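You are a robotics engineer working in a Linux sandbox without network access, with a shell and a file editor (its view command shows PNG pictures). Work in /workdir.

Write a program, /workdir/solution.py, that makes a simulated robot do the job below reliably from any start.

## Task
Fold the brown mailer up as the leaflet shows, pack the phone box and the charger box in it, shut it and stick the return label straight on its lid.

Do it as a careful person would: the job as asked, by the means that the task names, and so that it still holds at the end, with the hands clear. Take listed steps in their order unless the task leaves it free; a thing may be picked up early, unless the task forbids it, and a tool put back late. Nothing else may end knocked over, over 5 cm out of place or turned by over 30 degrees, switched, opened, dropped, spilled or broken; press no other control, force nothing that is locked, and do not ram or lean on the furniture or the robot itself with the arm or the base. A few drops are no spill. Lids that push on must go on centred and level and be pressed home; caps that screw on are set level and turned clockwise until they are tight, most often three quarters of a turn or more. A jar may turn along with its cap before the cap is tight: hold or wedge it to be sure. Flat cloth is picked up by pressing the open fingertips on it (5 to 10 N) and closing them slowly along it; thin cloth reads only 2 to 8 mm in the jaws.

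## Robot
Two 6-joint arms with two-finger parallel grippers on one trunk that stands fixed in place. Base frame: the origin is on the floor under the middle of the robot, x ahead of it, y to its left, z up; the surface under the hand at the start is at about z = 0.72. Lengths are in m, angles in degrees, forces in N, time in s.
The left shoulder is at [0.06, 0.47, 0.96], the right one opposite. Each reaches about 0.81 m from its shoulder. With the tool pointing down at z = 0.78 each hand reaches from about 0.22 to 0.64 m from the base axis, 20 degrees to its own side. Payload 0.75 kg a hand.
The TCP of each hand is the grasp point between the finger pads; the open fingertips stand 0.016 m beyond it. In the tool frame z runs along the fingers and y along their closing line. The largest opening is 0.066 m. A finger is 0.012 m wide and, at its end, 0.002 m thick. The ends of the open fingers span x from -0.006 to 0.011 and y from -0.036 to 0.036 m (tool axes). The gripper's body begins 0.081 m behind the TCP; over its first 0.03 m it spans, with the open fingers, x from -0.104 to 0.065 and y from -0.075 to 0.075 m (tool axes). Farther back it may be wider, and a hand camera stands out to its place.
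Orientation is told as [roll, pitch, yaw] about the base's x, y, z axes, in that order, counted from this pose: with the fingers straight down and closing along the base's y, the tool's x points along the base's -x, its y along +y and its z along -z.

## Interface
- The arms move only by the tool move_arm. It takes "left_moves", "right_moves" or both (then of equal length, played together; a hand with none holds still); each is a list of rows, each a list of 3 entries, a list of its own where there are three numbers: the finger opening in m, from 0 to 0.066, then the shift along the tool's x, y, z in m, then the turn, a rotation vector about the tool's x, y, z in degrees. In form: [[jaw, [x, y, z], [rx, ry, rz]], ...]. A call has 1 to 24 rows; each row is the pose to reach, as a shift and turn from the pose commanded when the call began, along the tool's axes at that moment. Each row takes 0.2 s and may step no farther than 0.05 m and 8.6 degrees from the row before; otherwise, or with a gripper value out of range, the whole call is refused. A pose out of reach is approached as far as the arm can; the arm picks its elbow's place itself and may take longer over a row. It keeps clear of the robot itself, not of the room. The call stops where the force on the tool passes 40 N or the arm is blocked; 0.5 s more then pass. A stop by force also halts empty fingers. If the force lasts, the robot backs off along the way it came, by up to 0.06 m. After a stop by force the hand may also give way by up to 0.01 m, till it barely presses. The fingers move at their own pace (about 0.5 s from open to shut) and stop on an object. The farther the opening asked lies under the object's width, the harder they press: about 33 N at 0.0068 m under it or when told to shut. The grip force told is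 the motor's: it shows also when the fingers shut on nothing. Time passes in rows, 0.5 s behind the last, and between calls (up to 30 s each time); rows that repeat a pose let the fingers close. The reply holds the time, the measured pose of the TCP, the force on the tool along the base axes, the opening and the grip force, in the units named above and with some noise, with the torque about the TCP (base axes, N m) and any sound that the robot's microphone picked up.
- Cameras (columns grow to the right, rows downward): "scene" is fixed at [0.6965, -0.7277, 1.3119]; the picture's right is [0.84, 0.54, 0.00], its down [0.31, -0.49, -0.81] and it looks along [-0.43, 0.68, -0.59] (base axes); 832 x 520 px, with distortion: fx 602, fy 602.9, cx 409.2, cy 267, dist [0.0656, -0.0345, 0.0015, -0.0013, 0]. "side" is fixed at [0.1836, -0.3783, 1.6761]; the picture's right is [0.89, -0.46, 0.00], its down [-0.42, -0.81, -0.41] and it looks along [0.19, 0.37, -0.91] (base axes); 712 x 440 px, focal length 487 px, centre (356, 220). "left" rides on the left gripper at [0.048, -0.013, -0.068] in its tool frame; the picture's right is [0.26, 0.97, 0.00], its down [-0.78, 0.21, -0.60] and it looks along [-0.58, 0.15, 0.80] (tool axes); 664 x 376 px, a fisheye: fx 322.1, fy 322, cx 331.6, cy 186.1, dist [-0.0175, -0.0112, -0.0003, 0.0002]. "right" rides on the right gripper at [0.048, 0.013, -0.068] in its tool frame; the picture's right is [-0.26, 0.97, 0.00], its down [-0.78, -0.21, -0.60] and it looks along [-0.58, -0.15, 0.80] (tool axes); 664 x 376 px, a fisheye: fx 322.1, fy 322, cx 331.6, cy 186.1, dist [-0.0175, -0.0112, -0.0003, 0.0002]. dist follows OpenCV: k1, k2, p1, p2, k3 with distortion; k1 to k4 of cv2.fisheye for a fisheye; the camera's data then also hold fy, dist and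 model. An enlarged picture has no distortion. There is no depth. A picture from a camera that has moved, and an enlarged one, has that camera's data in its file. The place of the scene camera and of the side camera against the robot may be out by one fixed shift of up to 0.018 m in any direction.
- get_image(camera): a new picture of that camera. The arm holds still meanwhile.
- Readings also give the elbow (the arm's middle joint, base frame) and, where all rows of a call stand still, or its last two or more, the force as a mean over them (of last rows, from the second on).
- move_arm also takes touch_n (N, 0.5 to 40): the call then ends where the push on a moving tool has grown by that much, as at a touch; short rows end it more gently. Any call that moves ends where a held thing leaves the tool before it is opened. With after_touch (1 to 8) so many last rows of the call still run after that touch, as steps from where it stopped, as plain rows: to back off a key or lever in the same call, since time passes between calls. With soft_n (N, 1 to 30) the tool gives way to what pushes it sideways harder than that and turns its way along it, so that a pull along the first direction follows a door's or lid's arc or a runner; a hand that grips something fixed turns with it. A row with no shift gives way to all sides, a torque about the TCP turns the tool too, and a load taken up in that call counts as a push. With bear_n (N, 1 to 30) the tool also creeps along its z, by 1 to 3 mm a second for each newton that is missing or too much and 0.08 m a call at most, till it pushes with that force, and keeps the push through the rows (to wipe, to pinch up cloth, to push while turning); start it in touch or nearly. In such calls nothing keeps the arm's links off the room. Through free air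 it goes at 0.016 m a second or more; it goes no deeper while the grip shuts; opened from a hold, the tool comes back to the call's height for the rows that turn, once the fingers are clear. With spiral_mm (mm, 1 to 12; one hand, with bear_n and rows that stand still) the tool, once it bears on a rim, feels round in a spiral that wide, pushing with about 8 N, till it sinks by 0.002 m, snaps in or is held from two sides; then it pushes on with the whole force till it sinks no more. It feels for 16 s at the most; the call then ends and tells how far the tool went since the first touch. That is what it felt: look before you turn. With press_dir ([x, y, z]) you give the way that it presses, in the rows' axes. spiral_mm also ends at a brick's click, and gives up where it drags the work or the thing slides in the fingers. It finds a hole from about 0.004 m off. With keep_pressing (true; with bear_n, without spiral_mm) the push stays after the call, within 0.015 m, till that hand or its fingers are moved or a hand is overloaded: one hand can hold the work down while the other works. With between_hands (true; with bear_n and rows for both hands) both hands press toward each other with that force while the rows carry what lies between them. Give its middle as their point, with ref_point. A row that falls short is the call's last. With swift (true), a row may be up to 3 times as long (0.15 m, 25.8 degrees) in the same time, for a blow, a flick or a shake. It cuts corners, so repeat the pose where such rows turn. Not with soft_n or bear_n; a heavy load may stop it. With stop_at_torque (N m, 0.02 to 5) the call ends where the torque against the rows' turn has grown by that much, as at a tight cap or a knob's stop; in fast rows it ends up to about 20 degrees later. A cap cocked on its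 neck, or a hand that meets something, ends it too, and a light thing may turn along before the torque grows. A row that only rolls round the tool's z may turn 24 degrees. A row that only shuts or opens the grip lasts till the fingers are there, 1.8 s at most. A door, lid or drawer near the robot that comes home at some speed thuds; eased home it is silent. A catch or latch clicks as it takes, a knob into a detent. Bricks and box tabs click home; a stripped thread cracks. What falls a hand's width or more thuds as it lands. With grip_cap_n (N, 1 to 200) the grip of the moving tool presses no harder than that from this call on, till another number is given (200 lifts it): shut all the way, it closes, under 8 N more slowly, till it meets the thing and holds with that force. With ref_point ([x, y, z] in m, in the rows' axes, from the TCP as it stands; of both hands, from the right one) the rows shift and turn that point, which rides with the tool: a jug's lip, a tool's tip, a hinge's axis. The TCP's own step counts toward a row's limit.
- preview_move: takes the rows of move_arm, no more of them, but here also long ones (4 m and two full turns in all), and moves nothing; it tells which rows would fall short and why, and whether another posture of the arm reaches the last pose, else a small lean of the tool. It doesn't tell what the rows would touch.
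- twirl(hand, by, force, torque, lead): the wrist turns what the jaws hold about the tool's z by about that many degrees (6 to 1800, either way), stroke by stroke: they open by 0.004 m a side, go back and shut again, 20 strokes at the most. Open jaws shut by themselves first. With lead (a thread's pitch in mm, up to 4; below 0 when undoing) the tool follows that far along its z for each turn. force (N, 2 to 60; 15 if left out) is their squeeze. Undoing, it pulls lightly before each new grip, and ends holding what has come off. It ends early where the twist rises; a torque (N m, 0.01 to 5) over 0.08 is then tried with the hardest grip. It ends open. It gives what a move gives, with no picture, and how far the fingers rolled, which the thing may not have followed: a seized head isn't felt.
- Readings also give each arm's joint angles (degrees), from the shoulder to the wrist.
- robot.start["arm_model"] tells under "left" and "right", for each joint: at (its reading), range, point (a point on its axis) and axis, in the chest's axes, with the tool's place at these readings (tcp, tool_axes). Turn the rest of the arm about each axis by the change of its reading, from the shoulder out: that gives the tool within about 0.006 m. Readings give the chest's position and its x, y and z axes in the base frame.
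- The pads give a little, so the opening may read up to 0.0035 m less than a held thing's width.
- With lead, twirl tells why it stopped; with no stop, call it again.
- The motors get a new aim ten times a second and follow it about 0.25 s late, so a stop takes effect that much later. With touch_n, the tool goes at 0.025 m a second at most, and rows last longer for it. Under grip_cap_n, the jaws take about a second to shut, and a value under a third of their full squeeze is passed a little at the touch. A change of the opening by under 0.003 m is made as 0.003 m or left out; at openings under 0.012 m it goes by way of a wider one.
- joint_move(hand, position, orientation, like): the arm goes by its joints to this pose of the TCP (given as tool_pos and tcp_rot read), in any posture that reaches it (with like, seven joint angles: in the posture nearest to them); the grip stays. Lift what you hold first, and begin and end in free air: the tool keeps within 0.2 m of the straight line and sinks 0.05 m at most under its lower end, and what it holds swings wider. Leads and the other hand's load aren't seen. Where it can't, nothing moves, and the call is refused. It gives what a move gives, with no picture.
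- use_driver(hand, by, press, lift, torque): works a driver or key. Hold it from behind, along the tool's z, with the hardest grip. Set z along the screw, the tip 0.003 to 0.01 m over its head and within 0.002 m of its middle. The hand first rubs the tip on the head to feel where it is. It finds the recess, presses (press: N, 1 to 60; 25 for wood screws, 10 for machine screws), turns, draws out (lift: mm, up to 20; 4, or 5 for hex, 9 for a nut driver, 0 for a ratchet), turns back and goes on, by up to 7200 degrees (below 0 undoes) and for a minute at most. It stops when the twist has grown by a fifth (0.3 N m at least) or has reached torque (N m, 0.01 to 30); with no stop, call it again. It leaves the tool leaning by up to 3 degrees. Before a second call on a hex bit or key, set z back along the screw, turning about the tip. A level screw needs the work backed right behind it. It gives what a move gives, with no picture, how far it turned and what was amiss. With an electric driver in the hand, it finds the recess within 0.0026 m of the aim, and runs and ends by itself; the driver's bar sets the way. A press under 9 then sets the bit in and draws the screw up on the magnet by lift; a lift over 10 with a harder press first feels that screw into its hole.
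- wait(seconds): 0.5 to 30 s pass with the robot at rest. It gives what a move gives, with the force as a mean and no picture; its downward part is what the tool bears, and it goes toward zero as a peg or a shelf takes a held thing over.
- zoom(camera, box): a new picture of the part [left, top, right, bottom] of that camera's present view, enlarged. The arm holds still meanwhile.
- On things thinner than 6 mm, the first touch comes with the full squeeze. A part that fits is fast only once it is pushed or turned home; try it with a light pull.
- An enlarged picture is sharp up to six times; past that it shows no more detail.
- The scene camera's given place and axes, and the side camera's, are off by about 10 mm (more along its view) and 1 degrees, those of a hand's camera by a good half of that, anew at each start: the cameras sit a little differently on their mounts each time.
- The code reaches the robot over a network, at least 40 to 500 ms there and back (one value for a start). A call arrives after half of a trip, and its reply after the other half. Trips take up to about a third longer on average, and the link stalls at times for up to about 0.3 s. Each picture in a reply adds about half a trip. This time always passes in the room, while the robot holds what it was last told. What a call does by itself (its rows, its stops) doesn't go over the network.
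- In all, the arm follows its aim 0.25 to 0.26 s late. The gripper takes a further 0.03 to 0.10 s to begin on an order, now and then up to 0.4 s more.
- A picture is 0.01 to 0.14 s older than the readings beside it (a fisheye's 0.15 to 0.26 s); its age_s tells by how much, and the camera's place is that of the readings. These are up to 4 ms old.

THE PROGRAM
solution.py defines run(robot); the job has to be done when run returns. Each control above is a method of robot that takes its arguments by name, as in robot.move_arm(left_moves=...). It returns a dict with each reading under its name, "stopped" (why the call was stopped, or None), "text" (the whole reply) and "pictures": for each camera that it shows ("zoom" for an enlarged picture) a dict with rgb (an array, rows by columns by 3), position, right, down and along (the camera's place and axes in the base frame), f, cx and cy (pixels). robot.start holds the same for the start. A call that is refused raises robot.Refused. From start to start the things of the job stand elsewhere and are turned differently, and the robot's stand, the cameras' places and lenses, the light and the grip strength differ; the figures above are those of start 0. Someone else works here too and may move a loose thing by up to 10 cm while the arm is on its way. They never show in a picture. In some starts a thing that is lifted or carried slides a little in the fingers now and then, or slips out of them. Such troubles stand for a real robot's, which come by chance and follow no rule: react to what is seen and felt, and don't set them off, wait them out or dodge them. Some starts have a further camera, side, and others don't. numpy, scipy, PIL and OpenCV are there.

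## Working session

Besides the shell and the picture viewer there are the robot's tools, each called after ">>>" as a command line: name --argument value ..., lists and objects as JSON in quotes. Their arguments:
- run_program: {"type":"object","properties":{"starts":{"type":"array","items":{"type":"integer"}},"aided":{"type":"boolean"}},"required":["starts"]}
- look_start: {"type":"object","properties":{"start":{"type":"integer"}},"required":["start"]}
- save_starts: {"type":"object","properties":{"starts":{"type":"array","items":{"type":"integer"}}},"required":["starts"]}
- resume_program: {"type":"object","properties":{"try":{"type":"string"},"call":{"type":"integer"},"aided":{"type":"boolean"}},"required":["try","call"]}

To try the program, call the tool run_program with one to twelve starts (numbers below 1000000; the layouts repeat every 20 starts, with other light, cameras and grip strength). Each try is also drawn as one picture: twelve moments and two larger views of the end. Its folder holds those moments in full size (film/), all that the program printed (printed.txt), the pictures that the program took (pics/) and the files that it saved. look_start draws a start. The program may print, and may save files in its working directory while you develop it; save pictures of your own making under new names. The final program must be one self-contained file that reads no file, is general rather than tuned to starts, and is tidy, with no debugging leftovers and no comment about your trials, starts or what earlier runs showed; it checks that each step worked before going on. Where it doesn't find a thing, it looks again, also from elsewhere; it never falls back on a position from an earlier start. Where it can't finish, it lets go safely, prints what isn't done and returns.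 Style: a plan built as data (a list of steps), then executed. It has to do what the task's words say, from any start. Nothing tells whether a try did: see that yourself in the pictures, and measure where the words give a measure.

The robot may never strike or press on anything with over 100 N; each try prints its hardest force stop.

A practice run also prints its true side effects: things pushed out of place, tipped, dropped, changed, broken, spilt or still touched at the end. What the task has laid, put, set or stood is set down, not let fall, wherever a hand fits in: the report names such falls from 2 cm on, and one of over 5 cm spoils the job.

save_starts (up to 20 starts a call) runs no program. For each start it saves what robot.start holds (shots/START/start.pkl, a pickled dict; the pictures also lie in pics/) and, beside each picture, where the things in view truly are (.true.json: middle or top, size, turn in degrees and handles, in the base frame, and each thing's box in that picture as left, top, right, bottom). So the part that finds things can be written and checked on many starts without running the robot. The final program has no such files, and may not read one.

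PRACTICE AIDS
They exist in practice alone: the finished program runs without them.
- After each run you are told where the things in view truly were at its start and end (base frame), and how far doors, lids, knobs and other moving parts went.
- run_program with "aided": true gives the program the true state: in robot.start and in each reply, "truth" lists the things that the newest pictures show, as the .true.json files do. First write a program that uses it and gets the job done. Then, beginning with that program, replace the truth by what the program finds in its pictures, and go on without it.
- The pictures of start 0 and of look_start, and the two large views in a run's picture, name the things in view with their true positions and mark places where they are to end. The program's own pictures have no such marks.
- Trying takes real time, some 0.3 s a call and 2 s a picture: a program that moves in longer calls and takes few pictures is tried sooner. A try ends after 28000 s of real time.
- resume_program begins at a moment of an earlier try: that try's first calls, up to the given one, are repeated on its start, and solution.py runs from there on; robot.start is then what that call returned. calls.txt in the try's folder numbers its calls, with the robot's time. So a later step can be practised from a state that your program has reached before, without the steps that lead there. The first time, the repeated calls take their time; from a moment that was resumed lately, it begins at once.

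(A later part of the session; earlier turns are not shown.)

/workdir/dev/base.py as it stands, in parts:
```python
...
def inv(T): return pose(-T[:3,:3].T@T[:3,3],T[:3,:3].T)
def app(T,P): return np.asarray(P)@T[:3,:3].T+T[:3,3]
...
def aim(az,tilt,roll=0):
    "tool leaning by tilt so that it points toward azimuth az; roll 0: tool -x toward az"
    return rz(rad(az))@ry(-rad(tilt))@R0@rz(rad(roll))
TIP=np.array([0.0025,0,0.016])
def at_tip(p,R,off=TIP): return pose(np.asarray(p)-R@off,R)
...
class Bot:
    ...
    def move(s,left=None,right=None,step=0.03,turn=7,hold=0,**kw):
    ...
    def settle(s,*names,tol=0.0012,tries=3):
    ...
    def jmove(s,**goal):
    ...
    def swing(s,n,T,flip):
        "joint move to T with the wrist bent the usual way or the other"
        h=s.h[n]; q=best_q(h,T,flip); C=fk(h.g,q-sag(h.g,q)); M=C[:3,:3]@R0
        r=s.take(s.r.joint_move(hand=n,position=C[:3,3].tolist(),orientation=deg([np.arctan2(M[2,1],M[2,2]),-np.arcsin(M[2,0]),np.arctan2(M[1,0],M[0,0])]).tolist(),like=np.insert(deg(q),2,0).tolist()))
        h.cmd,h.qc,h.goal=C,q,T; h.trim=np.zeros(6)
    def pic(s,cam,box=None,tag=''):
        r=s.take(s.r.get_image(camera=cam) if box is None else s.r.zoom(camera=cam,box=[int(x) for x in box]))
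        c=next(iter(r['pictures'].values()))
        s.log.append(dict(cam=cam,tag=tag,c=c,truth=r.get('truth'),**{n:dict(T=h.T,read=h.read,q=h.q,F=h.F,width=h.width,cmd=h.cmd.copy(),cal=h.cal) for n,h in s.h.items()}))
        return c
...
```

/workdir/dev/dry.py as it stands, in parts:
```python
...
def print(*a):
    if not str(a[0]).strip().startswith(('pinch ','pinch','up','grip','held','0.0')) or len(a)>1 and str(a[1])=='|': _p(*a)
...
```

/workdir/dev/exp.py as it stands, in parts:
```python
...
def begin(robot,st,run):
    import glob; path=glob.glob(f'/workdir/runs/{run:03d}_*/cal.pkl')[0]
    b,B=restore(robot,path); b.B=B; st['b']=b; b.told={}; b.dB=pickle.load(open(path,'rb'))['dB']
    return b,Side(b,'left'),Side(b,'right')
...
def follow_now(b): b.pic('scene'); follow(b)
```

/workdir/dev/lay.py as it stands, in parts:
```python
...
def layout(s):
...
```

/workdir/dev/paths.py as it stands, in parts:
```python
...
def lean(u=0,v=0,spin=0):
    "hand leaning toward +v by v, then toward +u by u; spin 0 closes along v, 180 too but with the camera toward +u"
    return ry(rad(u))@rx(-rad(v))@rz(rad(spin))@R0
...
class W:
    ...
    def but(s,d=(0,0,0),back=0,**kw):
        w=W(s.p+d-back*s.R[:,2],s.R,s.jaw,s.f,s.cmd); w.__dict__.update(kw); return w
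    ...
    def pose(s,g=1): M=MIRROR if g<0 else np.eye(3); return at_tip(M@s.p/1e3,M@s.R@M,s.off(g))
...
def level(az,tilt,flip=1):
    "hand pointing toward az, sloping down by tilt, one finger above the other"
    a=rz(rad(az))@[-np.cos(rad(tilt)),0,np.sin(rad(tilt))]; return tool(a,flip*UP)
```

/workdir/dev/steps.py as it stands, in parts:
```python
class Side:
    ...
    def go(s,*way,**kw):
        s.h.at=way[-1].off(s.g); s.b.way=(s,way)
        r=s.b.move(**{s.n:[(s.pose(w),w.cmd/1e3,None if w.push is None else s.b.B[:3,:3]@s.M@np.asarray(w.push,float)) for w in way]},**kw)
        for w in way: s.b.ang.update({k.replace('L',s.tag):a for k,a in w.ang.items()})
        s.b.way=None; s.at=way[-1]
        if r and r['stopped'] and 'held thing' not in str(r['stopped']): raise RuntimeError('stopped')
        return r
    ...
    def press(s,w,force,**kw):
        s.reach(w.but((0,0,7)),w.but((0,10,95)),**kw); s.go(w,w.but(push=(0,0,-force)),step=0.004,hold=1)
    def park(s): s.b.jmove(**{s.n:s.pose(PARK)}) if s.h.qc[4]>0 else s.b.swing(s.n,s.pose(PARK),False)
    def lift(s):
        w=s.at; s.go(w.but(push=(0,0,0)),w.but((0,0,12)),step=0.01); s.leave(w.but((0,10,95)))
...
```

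```bash
cd /workdir/dev; cat > e8.py <<'E'
def lab(b,tag,cam='right'):
    b.pic(cam,tag=tag); t=b.now.get('return label'); print(tag,b.h['right'].width,t and(t['centre'],t['yaw'],t['tilt'],t['foot_top_z']),(app(b.h['right'].T,TIP)).round(4),b.h['right'].F)
@guard
def run(robot,st):
    b,L,R=begin(robot,st,32); follow_now(b); b.pic('side'); t=b.truth['return label']; c=np.array(t['centre'])-b.dB[:3,3]*-1; h=R.h
    end=c+[-0.04,0,0]; Rr=level(0,20); g=end+[0.008,0,0]
    b.jmove(right=(at_tip(end+[-0.06,-0.03,0.12],aim(30,30,0)),0.03))
    b.swing('right',at_tip(end+[-0.05,0,0.04],Rr),True)
    b.move(right=[at_tip(g+[-0.03,0,0.003],Rr),at_tip(g,Rr)],step=0.008,hold=2); b.settle('right')
    b.move(right=(None,0),hold=5); lab(b,'grip')
    b.move(right=at_tip(g+[0,0,0.03],Rr),step=0.005,hold=1)
    Rr=level(0,42); p=app(b.B,[0.03,-0.02,0.0028])
    b.move(right=[at_tip(p+[0,0,0.11],Rr),at_tip(p+[0,0,0.06],Rr)],step=0.02,hold=1)
    b.move(right=at_tip(p+[0,0,0.012],Rr),step=0.004,hold=1); lab(b,'down')
    q=app(inv(b.B),p+[0.052,0,0])*1e3
    L.press(W((q[0],q[1],3.2),lean(12,25,270)),10); lab(b,'pressed'); lab(b,'pressed','left')
    b.move(right=(at_tip(p+[0,0,0.012],Rr),0.01),hold=4); lab(b,'open')
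    for k in range(4): b.move(right=pose([-0.008,0,0])@h.goal,step=0.003,hold=1); lab(b,'back')
    b.move(right=pose([-0.01,0,0.05])@h.goal,step=0.01,hold=1); lab(b,'away'); lab(b,'end','left')
    R.park()
    L.go(L.at.but((-45,0,0),push=(0,0,-5)),step=0.005,hold=1); lab(b,'wiped','left'); L.lift(); lab(b,'end','left'); lab(b,'end','scene')
E
./mk.sh base.py model.py calib.py exp.py paths.py steps.py e8.py
```

```text
(no output)
```

>>> resume_program --try "032_start16" --call 54 --aided true

```text
start 16: the program ran to its end; ended at 175 s after 39 calls; force stops 0; side effects: none; picture: runs/056_start16/film.png
truly, at the start (base frame, m): brown mailer middle [0.332, 0.109, 0.721], turned -75.0 degrees; phone box middle [0.606, 0.345, 0.729], turned 110.0 degrees; brown mailer inside top [0.336, 0.11, 0.723], turned -75.0 degrees; charger box middle [0.371, 0.387, 0.729], turned 49.0 degrees; return label middle [0.522, -0.174, 0.795], turned -90.0 degrees; brown mailer right outer wall middle [0.364, -0.015, 0.721], turned to -0.0 degrees (shut 90.0, open 0.0); brown mailer right wall top middle [0.373, -0.046, 0.721], turned to 0.0 degrees (shut 90.0, open 0.0); brown mailer right inner wall middle [0.381, -0.078, 0.721], turned to 0.0 degrees (shut 90.0, open 0.0); brown mailer right front ear middle [0.28, -0.028, 0.721], turned to -0.0 degrees (shut 90.0, open 0.0); brown mailer right back ear middle [0.444, 0.015, 0.721], turned to 0.0 degrees (shut 90.0, open 0.0); brown mailer front wall middle [0.249, 0.088, 0.721], turned to 0.0 degrees (shut 90.0, open 0.0); brown mailer left inner wall middle [0.283, 0.296, 0.721], turned to 0.0 degrees (shut 90.0, open 0.0); brown mailer back wall middle [0.415, 0.131, 0.721], turned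 to -0.0 degrees (shut 90.0, open 0.0); brown mailer left wall top middle [0.291, 0.265, 0.721], turned to 0.0 degrees (shut 90.0, open 0.0); brown mailer left outer wall middle [0.3, 0.233, 0.721], turned to -0.0 degrees (shut 90.0, open 0.0); brown mailer left back ear middle [0.384, 0.247, 0.721], turned to 0.0 degrees (shut 90.0, open 0.0)
truly, at the end (base frame, m): brown mailer middle [0.311, 0.052, 0.721], turned -90.0 degrees; phone box middle [0.606, 0.345, 0.729], turned 110.0 degrees; brown mailer inside top [0.315, 0.052, 0.723], turned -90.0 degrees; charger box middle [0.371, 0.387, 0.729], turned 49.0 degrees; return label middle [0.367, 0.036, 0.724], turned -95.0 degrees; brown mailer left inner wall middle [0.309, 0.245, 0.722], turned to 0.0 degrees (shut 90.0, open 0.0); brown mailer left wall top middle [0.31, 0.212, 0.722], turned to 0.0 degrees (shut 90.0, open 0.0); brown mailer left outer wall middle [0.31, 0.18, 0.722], turned to 0.1 degrees (shut 90.0, open 0.0); brown mailer left back ear middle [0.395, 0.172, 0.722], turned to 0.6 degrees (shut 90.0, open 0.0); brown mailer left front ear middle [0.225, 0.171, 0.722], turned to 0.0 degrees (shut 90.0, open 0.0); blue battery cover middle [0.325, -0.31, 0.724], turned -90.0 degrees; brown mailer right inner wall middle [0.312, -0.142, 0.722], turned to -0.0 degrees (shut 90.0, open 0.0); silver charging socket middle [0.405, -0.305, 0.722], turned -90.0 degrees; brown mailer left lid wing middle [0.481, 0.161, 0.722], turned to 0.3 degrees (shut 90.0, open 0.0); brown mailer right wall top middle [0.312, -0.109, 0.722], turned to -0.1 degrees (shut 90.0, open 0.0); brown mailer back wall middle [0.397, 0.052, 0.721], turned to -0.0 degrees (shut 90.0, open 0.0)
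truly, parts that move: brown mailer right outer wall turns from 90 (shut) to 0 (open) degrees: -0 at the start, -0 to 0.2 on the way, 0 at the end; brown mailer right wall top turns from 90 (shut) to 0 (open) degrees: 0 at the start, -0.1 to 0 on the way, -0.1 at the end; brown mailer right inner wall turns from 90 (shut) to 0 (open) degrees: 0 at the start, 0 to 0 on the way, -0 at the end; brown mailer right front ear turns from 90 (shut) to 0 (open) degrees: -0 at the start, -0 to 0.1 on the way, 0.1 at the end; brown mailer right back ear turns from 90 (shut) to 0 (open) degrees: 0 at the start, 0 to 0.3 on the way, 0.3 at the end; brown mailer front wall turns from 90 (shut) to 0 (open) degrees: 0 at the start, 0 to 0.3 on the way, 0.3 at the end; brown mailer left inner wall turns from 90 (shut) to 0 (open) degrees: 0 at the start, 0 to 0 on the way, 0 at the end; brown mailer back wall turns from 90 (shut) to 0 (open) degrees: -0 at the start, -0 to 0.4 on the way, -0 at the end
grip 0.0002 ([0.523, -0.174, 0.799], -90.0, 0, [0.795, 0.803]) [ 0.4905 -0.1736  0.8008] [-8.8  -5.48  9.28]
down 0.0 ([0.41, 0.034, 0.733], -90.0, 1, [0.723, 0.742]) [0.3767 0.0333 0.7361] [-1.1 -5.7  2.7]
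pressed 0.0 ([0.41, 0.036, 0.732], -91.0, 0, [0.723, 0.741]) [0.3775 0.0346 0.7362] [-1.7 -3.4  2.8]
pressed 0.0 ([0.41, 0.036, 0.732], -91.0, 0, [0.723, 0.741]) [0.3775 0.0346 0.7362] [-1.7 -3.4  2.8]
open 0.0101 ([0.409, 0.036, 0.731], -91.0, 0, [0.723, 0.739]) [0.3785 0.0346 0.7366] [-0.5  -1.71  0.64]
back 0.0101 ([0.408, 0.036, 0.728], -91.0, 3, [0.723, 0.733]) [0.3723 0.0317 0.7341] [ 2.3  7.  -3.9]
back 0.0101 ([0.407, 0.036, 0.724], -91.0, 3, [0.723, 0.725]) [0.3634 0.0319 0.7339] [ 2.8  6.  -4.3]
back 0.0101 ([0.407, 0.036, 0.724], -91.0, 3, [0.723, 0.725]) [0.3559 0.0313 0.734 ] [ 1.7  6.  -4.3]
back 0.0101 ([0.407, 0.036, 0.724], -91.0, 3, [0.723, 0.725]) [0.3477 0.0321 0.7337] [ 1.6  6.7 -4. ]
away 0.0101 ([0.407, 0.036, 0.724], -91.0, 3, [0.723, 0.725]) [0.3374 0.0311 0.7831] [ 1.9  6.3 -3.7]
end 0.0101 ([0.407, 0.036, 0.724], -91.0, 3, [0.723, 0.725]) [0.3374 0.0311 0.7831] [ 1.9  6.3 -3.7]
wiped 0.0101 ([0.38, 0.042, 0.724], -94.0, 0, [0.723, 0.725]) [ 0.343  -0.2192  0.9088] [ 2.9  3.5 -0.8]
end 0.0101 ([0.367, 0.036, 0.724], -95.0, 0, [0.723, 0.725]) [ 0.3426 -0.2201  0.9089] [ 3.2  2.8 -0.4]
end 0.0101 ([0.367, 0.036, 0.724], -95.0, 0, [0.723, 0.725]) [ 0.3426 -0.2201  0.9089] [ 3.2  2.8 -0.4]
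```

```bash
cd /workdir/dev; cat chk.py | head -30; cat e3.py e4.py e5.py | cut -c1-260; python3 lay.py; python3 - <<'E'
exec(open('lay.py').read().split("if __name__")[0])
names=set()
for s in range(20): names|=set(layout(s))
print([n for n in names if not n.startswith('brown')])
E
```

```text
"offline clearance check of strokes given in left-side box coordinates"
exec(open('base.py').read()); exec(open('model.py').read()); exec(open('steps.py').read()); exec(open('paths.py').read())
def slab(lo,hi,n=5.):
    "points on the frustum between rectangles (x0,x1,y0,y1,d)"
    lo,hi=np.array(lo,float),np.array(hi,float); out=[]
    for t in np.linspace(0,1,int(abs(hi[4]-lo[4])/n)+2):
        x0,x1,y0,y1,d=lo+t*(hi-lo); X,Y=np.meshgrid(np.linspace(x0,x1,int((x1-x0)/n)+2),np.linspace(y0,y1,int(abs(y1-y0)/n)+2))
        k=np.ones(X.shape,bool)
        if 0<t<1: k[1:-1,1:-1]=False
        out.append(np.c_[X[k],Y[k],np.full(k.sum(),16-d)])
    return np.vstack(out)
FING=np.vstack([slab((-2.5,7.5,0,2,0),(-9,14,1.5,11.5,25),1.5),slab((-9,14,1.5,11.5,25),(-22,25,4.5,31,75),3),slab((-22,25,4.5,31,75),(-22,25,6,41,97),4)])
BODY={'rail':slab((-20,20,-62,62,95),(-20,20,-62,62,115),4),'motor':slab((-32,32,-32,32,115),(-32,32,-32,32,240)),'d405':slab((-110,-60,-22,22,110),(-110,-25,-22,22,155),4),'eye':slab((35,65,-30,5,82),(25,65,-30,5,115),4)}
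def parts(jaw): return dict(BODY,**{'f+':FING+[0,jaw/2,0],'f-':(FING+[0,jaw/2,0])*[1,-1,1]})
def poly_dist(P,poly):
    a=np.array(poly,float); b=np.roll(a,-1,0); d=b-a; w=P[:,None,:2]-a; t=np.clip((w*d).sum(2)/(d*d).sum(1),0,1); e=norm(w-t[...,None]*d,axis=2).min(1)
    c=((a[:,1]>P[:,None,1])!=(b[:,1]>P[:,None,1]))&(P[:,None,0]<a[:,0]+w[...,1]*d[:,0]/np.where(d[:,1]==0,1e-9,d[:,1]))
    ins=c.sum(1)%2==1; z=np.abs(P[:,2])-1.4
    return np.where(ins,np.where(z<1,-np.minimum(e,9)*(z<0.6)+z*(z>=0.6),z),np.hypot(e,np.maximum(z,0)))
def tool_T(p,R,jaw,f): return at_tip(np.array(p)/1e3,R,TIP+[0,f*(jaw/2+1)/1e3,0])
def check(way,X=0.335,Y=0.0,lim=6,skip=(),other=None,q=None):
    B=pose([X,Y,TABLE])
    for p,R,jaw,f,ang in way:
        T=tool_T(p,R,jaw,f); F=frames(np.eye(4),ang); msg=[]
        if q is None:
            q=ik(1,B@T,np.array([0.9,0.5,1.5,0,1.,0]))[0]
            if q[4]<0: q[3:]=[q[3]-np.pi*np.sign(q[3]),-q[4],q[5]-np.pi*np.sign(q[5])]
        q,bad=ik(1,B@T,q); pl=1e9
        for n,P in parts(jaw).items():
            W=app(T,P/1e3)
@guard
def run(robot,st):
    b,B=restore(robot,'/workdir/runs/007_start19/cal.pkl'); st['b']=b
    b.cams={c:b.pic(c) for c in('scene','side')}
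    Rb=B[:3,:3]; P=lambda u,v,z:app(B,np.array([u,v,z])/1e3)
    Rh=Rb@aim(90,25,0); R=Rb@aim(-90,42,-90); J=0.035; off=low_tip(R,J)
    b.jmove(right=(at_tip(P(50,-30,40),Rh),0.06),left=(at_tip(P(80,160,40),R,off),J))
    b.move(right=at_tip(P(50,-30,10),Rh),left=at_tip(P(80,156,12),R,off),step=0.01,hold=1); b.settle('left','right'); print(tipmm(b,'right',B))
    b.move(right=[at_tip(P(50,-30,4.5),Rh),(None,None,[0,0,-10])],left=[at_tip(P(80,154,0.8),R,off),(None,None,[0,0,-6])],step=0.004,hold=1); print(tipmm(b,'right',B),b.h['right'].F,tipmm(b,'left',B,off))
    def rep(t): b.pic('left',tag=t); a=ang(b); print(t,tipmm(b,'left',B,off),b.h['left'].F,a,b.truth['brown mailer']['centre'])
    b.move(left=[(at_tip(P(80,147,0.8),R,off),None,Rb@[0,-7,-6]),(None,None,Rb@[0,-8,-3])],step=0.003,hold=1); rep('contact')
    arc=lambda a,r:(80,94.9+r*np.cos(rad(a))+2*np.sin(rad(a)),r*np.sin(rad(a))-2*np.cos(rad(a)))
    rdl=lambda a:Rb@[0,-np.cos(rad(a)),-np.sin(rad(a))]
    edge=lambda a,r=52:(80,94.9+r*np.cos(rad(a)),1.2+r*np.sin(rad(a)))
    for A in(3,8,20,35,55): b.move(left=[(at_tip(P(*edge(A,51)),R,off),None,7*rdl(A))],step=0.003,hold=0); rep(f'lift{A}')
    b.move(left=[(at_tip(P(*edge(55,62)),R,off),None,[0,0,0]),at_tip(P(*edge(30,64)),R,off),at_tip(P(*edge(8,62)),R,off)],step=0.008,hold=1); rep('released')
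    b.move(left=at_tip(P(*edge(8,40)),R,off),step=0.008)
    last=8
    if b.truth['left back ear']['now']<3: return
    for A in(70,90,110,135,160):
        Rt=lambda a:Rb@aim(-90,np.interp(a,[60,160],[42,10]),-90)
        b.move(left=[at_tip(P(*arc(a,38)),Rt(a),off) for a in np.linspace(last,A,8)],step=0.008,hold=2); rep(f'at {A}')
        last=max(10,A-70)
        b.move(left=[at_tip(P(*arc(a,40)),Rt(a),off) for a in np.linspace(A,last,8)],step=0.008,hold=2); rep(f'back {last}')
    b.take(robot.wait(seconds=10)); rep('10s'); b.take(robot.wait(seconds=30)); rep('40s')
@guard
def run(robot,st):
    b,B=restore(robot,'/workdir/runs/007_start19/cal.pkl'); st['b']=b
    Rb=B[:3,:3]; P=lambda u,v,z:app(B,np.array([u,v,z])/1e3); h=b.h['left']
    R=lambda a:Rb@rx(rad(a))@aim(0,25,0)
    s=-np.sign(R(0)[1,1]); A=lambda j:TIP+[0,s*(j/2+0.001),0]
    W=lambda z,a,j,f=None:(at_tip(P(80,85,z+2),R(a),A(j)),j,f)
    def rep(t): b.pic('left',tag=t); a=ang(b); print(t,h.width,h.grip,{k[5:]:v for k,v in a.items()})
    b.jmove(left=W(60,-2.4,0.066)[:2])
    b.move(left=W(10,-2.4,0.066),step=0.01,hold=1); b.settle('left')
    h.at=A(0.066)
    b.move(left=[W(3,-2.4,0.066),W(3,-2.4,0.066,[0,0,-10])],step=0.004,hold=1)
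    h.jaw=0; b.move(left=W(3,-2.4,0.061)[0],hold=3,grip_cap_n=5); rep('shut'); J=h.width
    b.move(left=[W(3,a,j)[0] for a,j in((8,J),(20,J-0.001),(29,J-0.003))],turn=3,hold=1); rep('rot')
    if b.truth['left back ear']['now']<10: return
    h.jaw=h.width
    b.move(left=[W(3,29,0.066),W(3,29,0.066,[0,0,0]),W(60,20,0.066)],turn=3,hold=2); rep('open'); h.at=TIP
    Rh=Rb@aim(90,25,0); Rs=Rb@aim(-90,45,-90); J=0.04; off=low_tip(Rs,J)
    b.move(left=W(90,0,0.066))
    b.jmove(right=(at_tip(P(56,-50,40),Rh),0.06),left=(at_tip(P(80,158,60),Rs,off),J))
    b.move(right=at_tip(P(56,-50,10),Rh),left=at_tip(P(80,158,5),Rs,off),step=0.01,hold=1); b.settle('left','right')
    b.move(right=[at_tip(P(56,-50,4.5),Rh),(None,None,[0,0,-10])],step=0.004,hold=1)
    b.move(left=at_tip(P(80,138,4),Rs,off),step=0.006,hold=1); rep('under')
    arc=lambda a,r=38:P(80,94.9+r*np.cos(rad(a))+2.5*np.sin(rad(a)),1.4+r*np.sin(rad(a))-2.5*np.cos(rad(a)))
    Rt=lambda a:Rb@aim(-90,np.interp(a,[60,160],[45,25]),-90)
    last=8
    for X in(60,90,115,140,160,175):
        b.move(left=[at_tip(arc(a),Rt(a),off) for a in np.linspace(last,X,8)],step=0.008,hold=2); rep(f'at {X}')
        last=max(10,X*0.45-10)
        b.move(left=[at_tip(arc(a),Rt(a),off) for a in np.linspace(X,last,8)],step=0.008,hold=2); rep(f'back {last}')
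    b.take(robot.wait(seconds=10)); rep('10s'); b.take(robot.wait(seconds=30)); rep('40s')
def trial(s,p,R,f,span,a0,force,cap,names,d):
    b=s.b
    def rep(t): b.pic(s.n,tag=t); print(t,s.h.width,s.h.grip,s.tip(f)[[0,2]],s.tip(-f)[[0,2]],[b.truth[n]['now'] for n in names])
    s.press(p,R(a0),66,f,force=force); p=np.add(p,d)
    s.h.jaw=(span-6)/1e3; s.go(s.pose(p,R(a0),span,f),hold=3,grip_cap_n=cap); rep('shut')
    for a in(1,4,7,10,14,20,28,36):
        s.h.jaw=s.h.width-0.005
        s.go(s.pose(p,R(a),span,f),turn=1.5); rep(str(a))
        if s.h.grip<1.5: break
    ok=s.h.grip>1.5
    if not ok: s.rise(30,0.066); look(b,s.n); follow(b)
    return ok
@guard
def run(robot,st):
    b,L,R=begin(robot,st,25)
    if trial(L,(-51,45,3),lambda a:lean(a,0,-90),1,62.5,-2.8,14,9,['front wall'],(1.5,0,0)): return
    if trial(L,(-46,0,3),lambda a:lean(a,15,-90),1,58,-2.8,14,9,['front wall'],(1.5,0,0)): return
['phone box', 'charger box', 'B', 'return label', 'label feeder']
```

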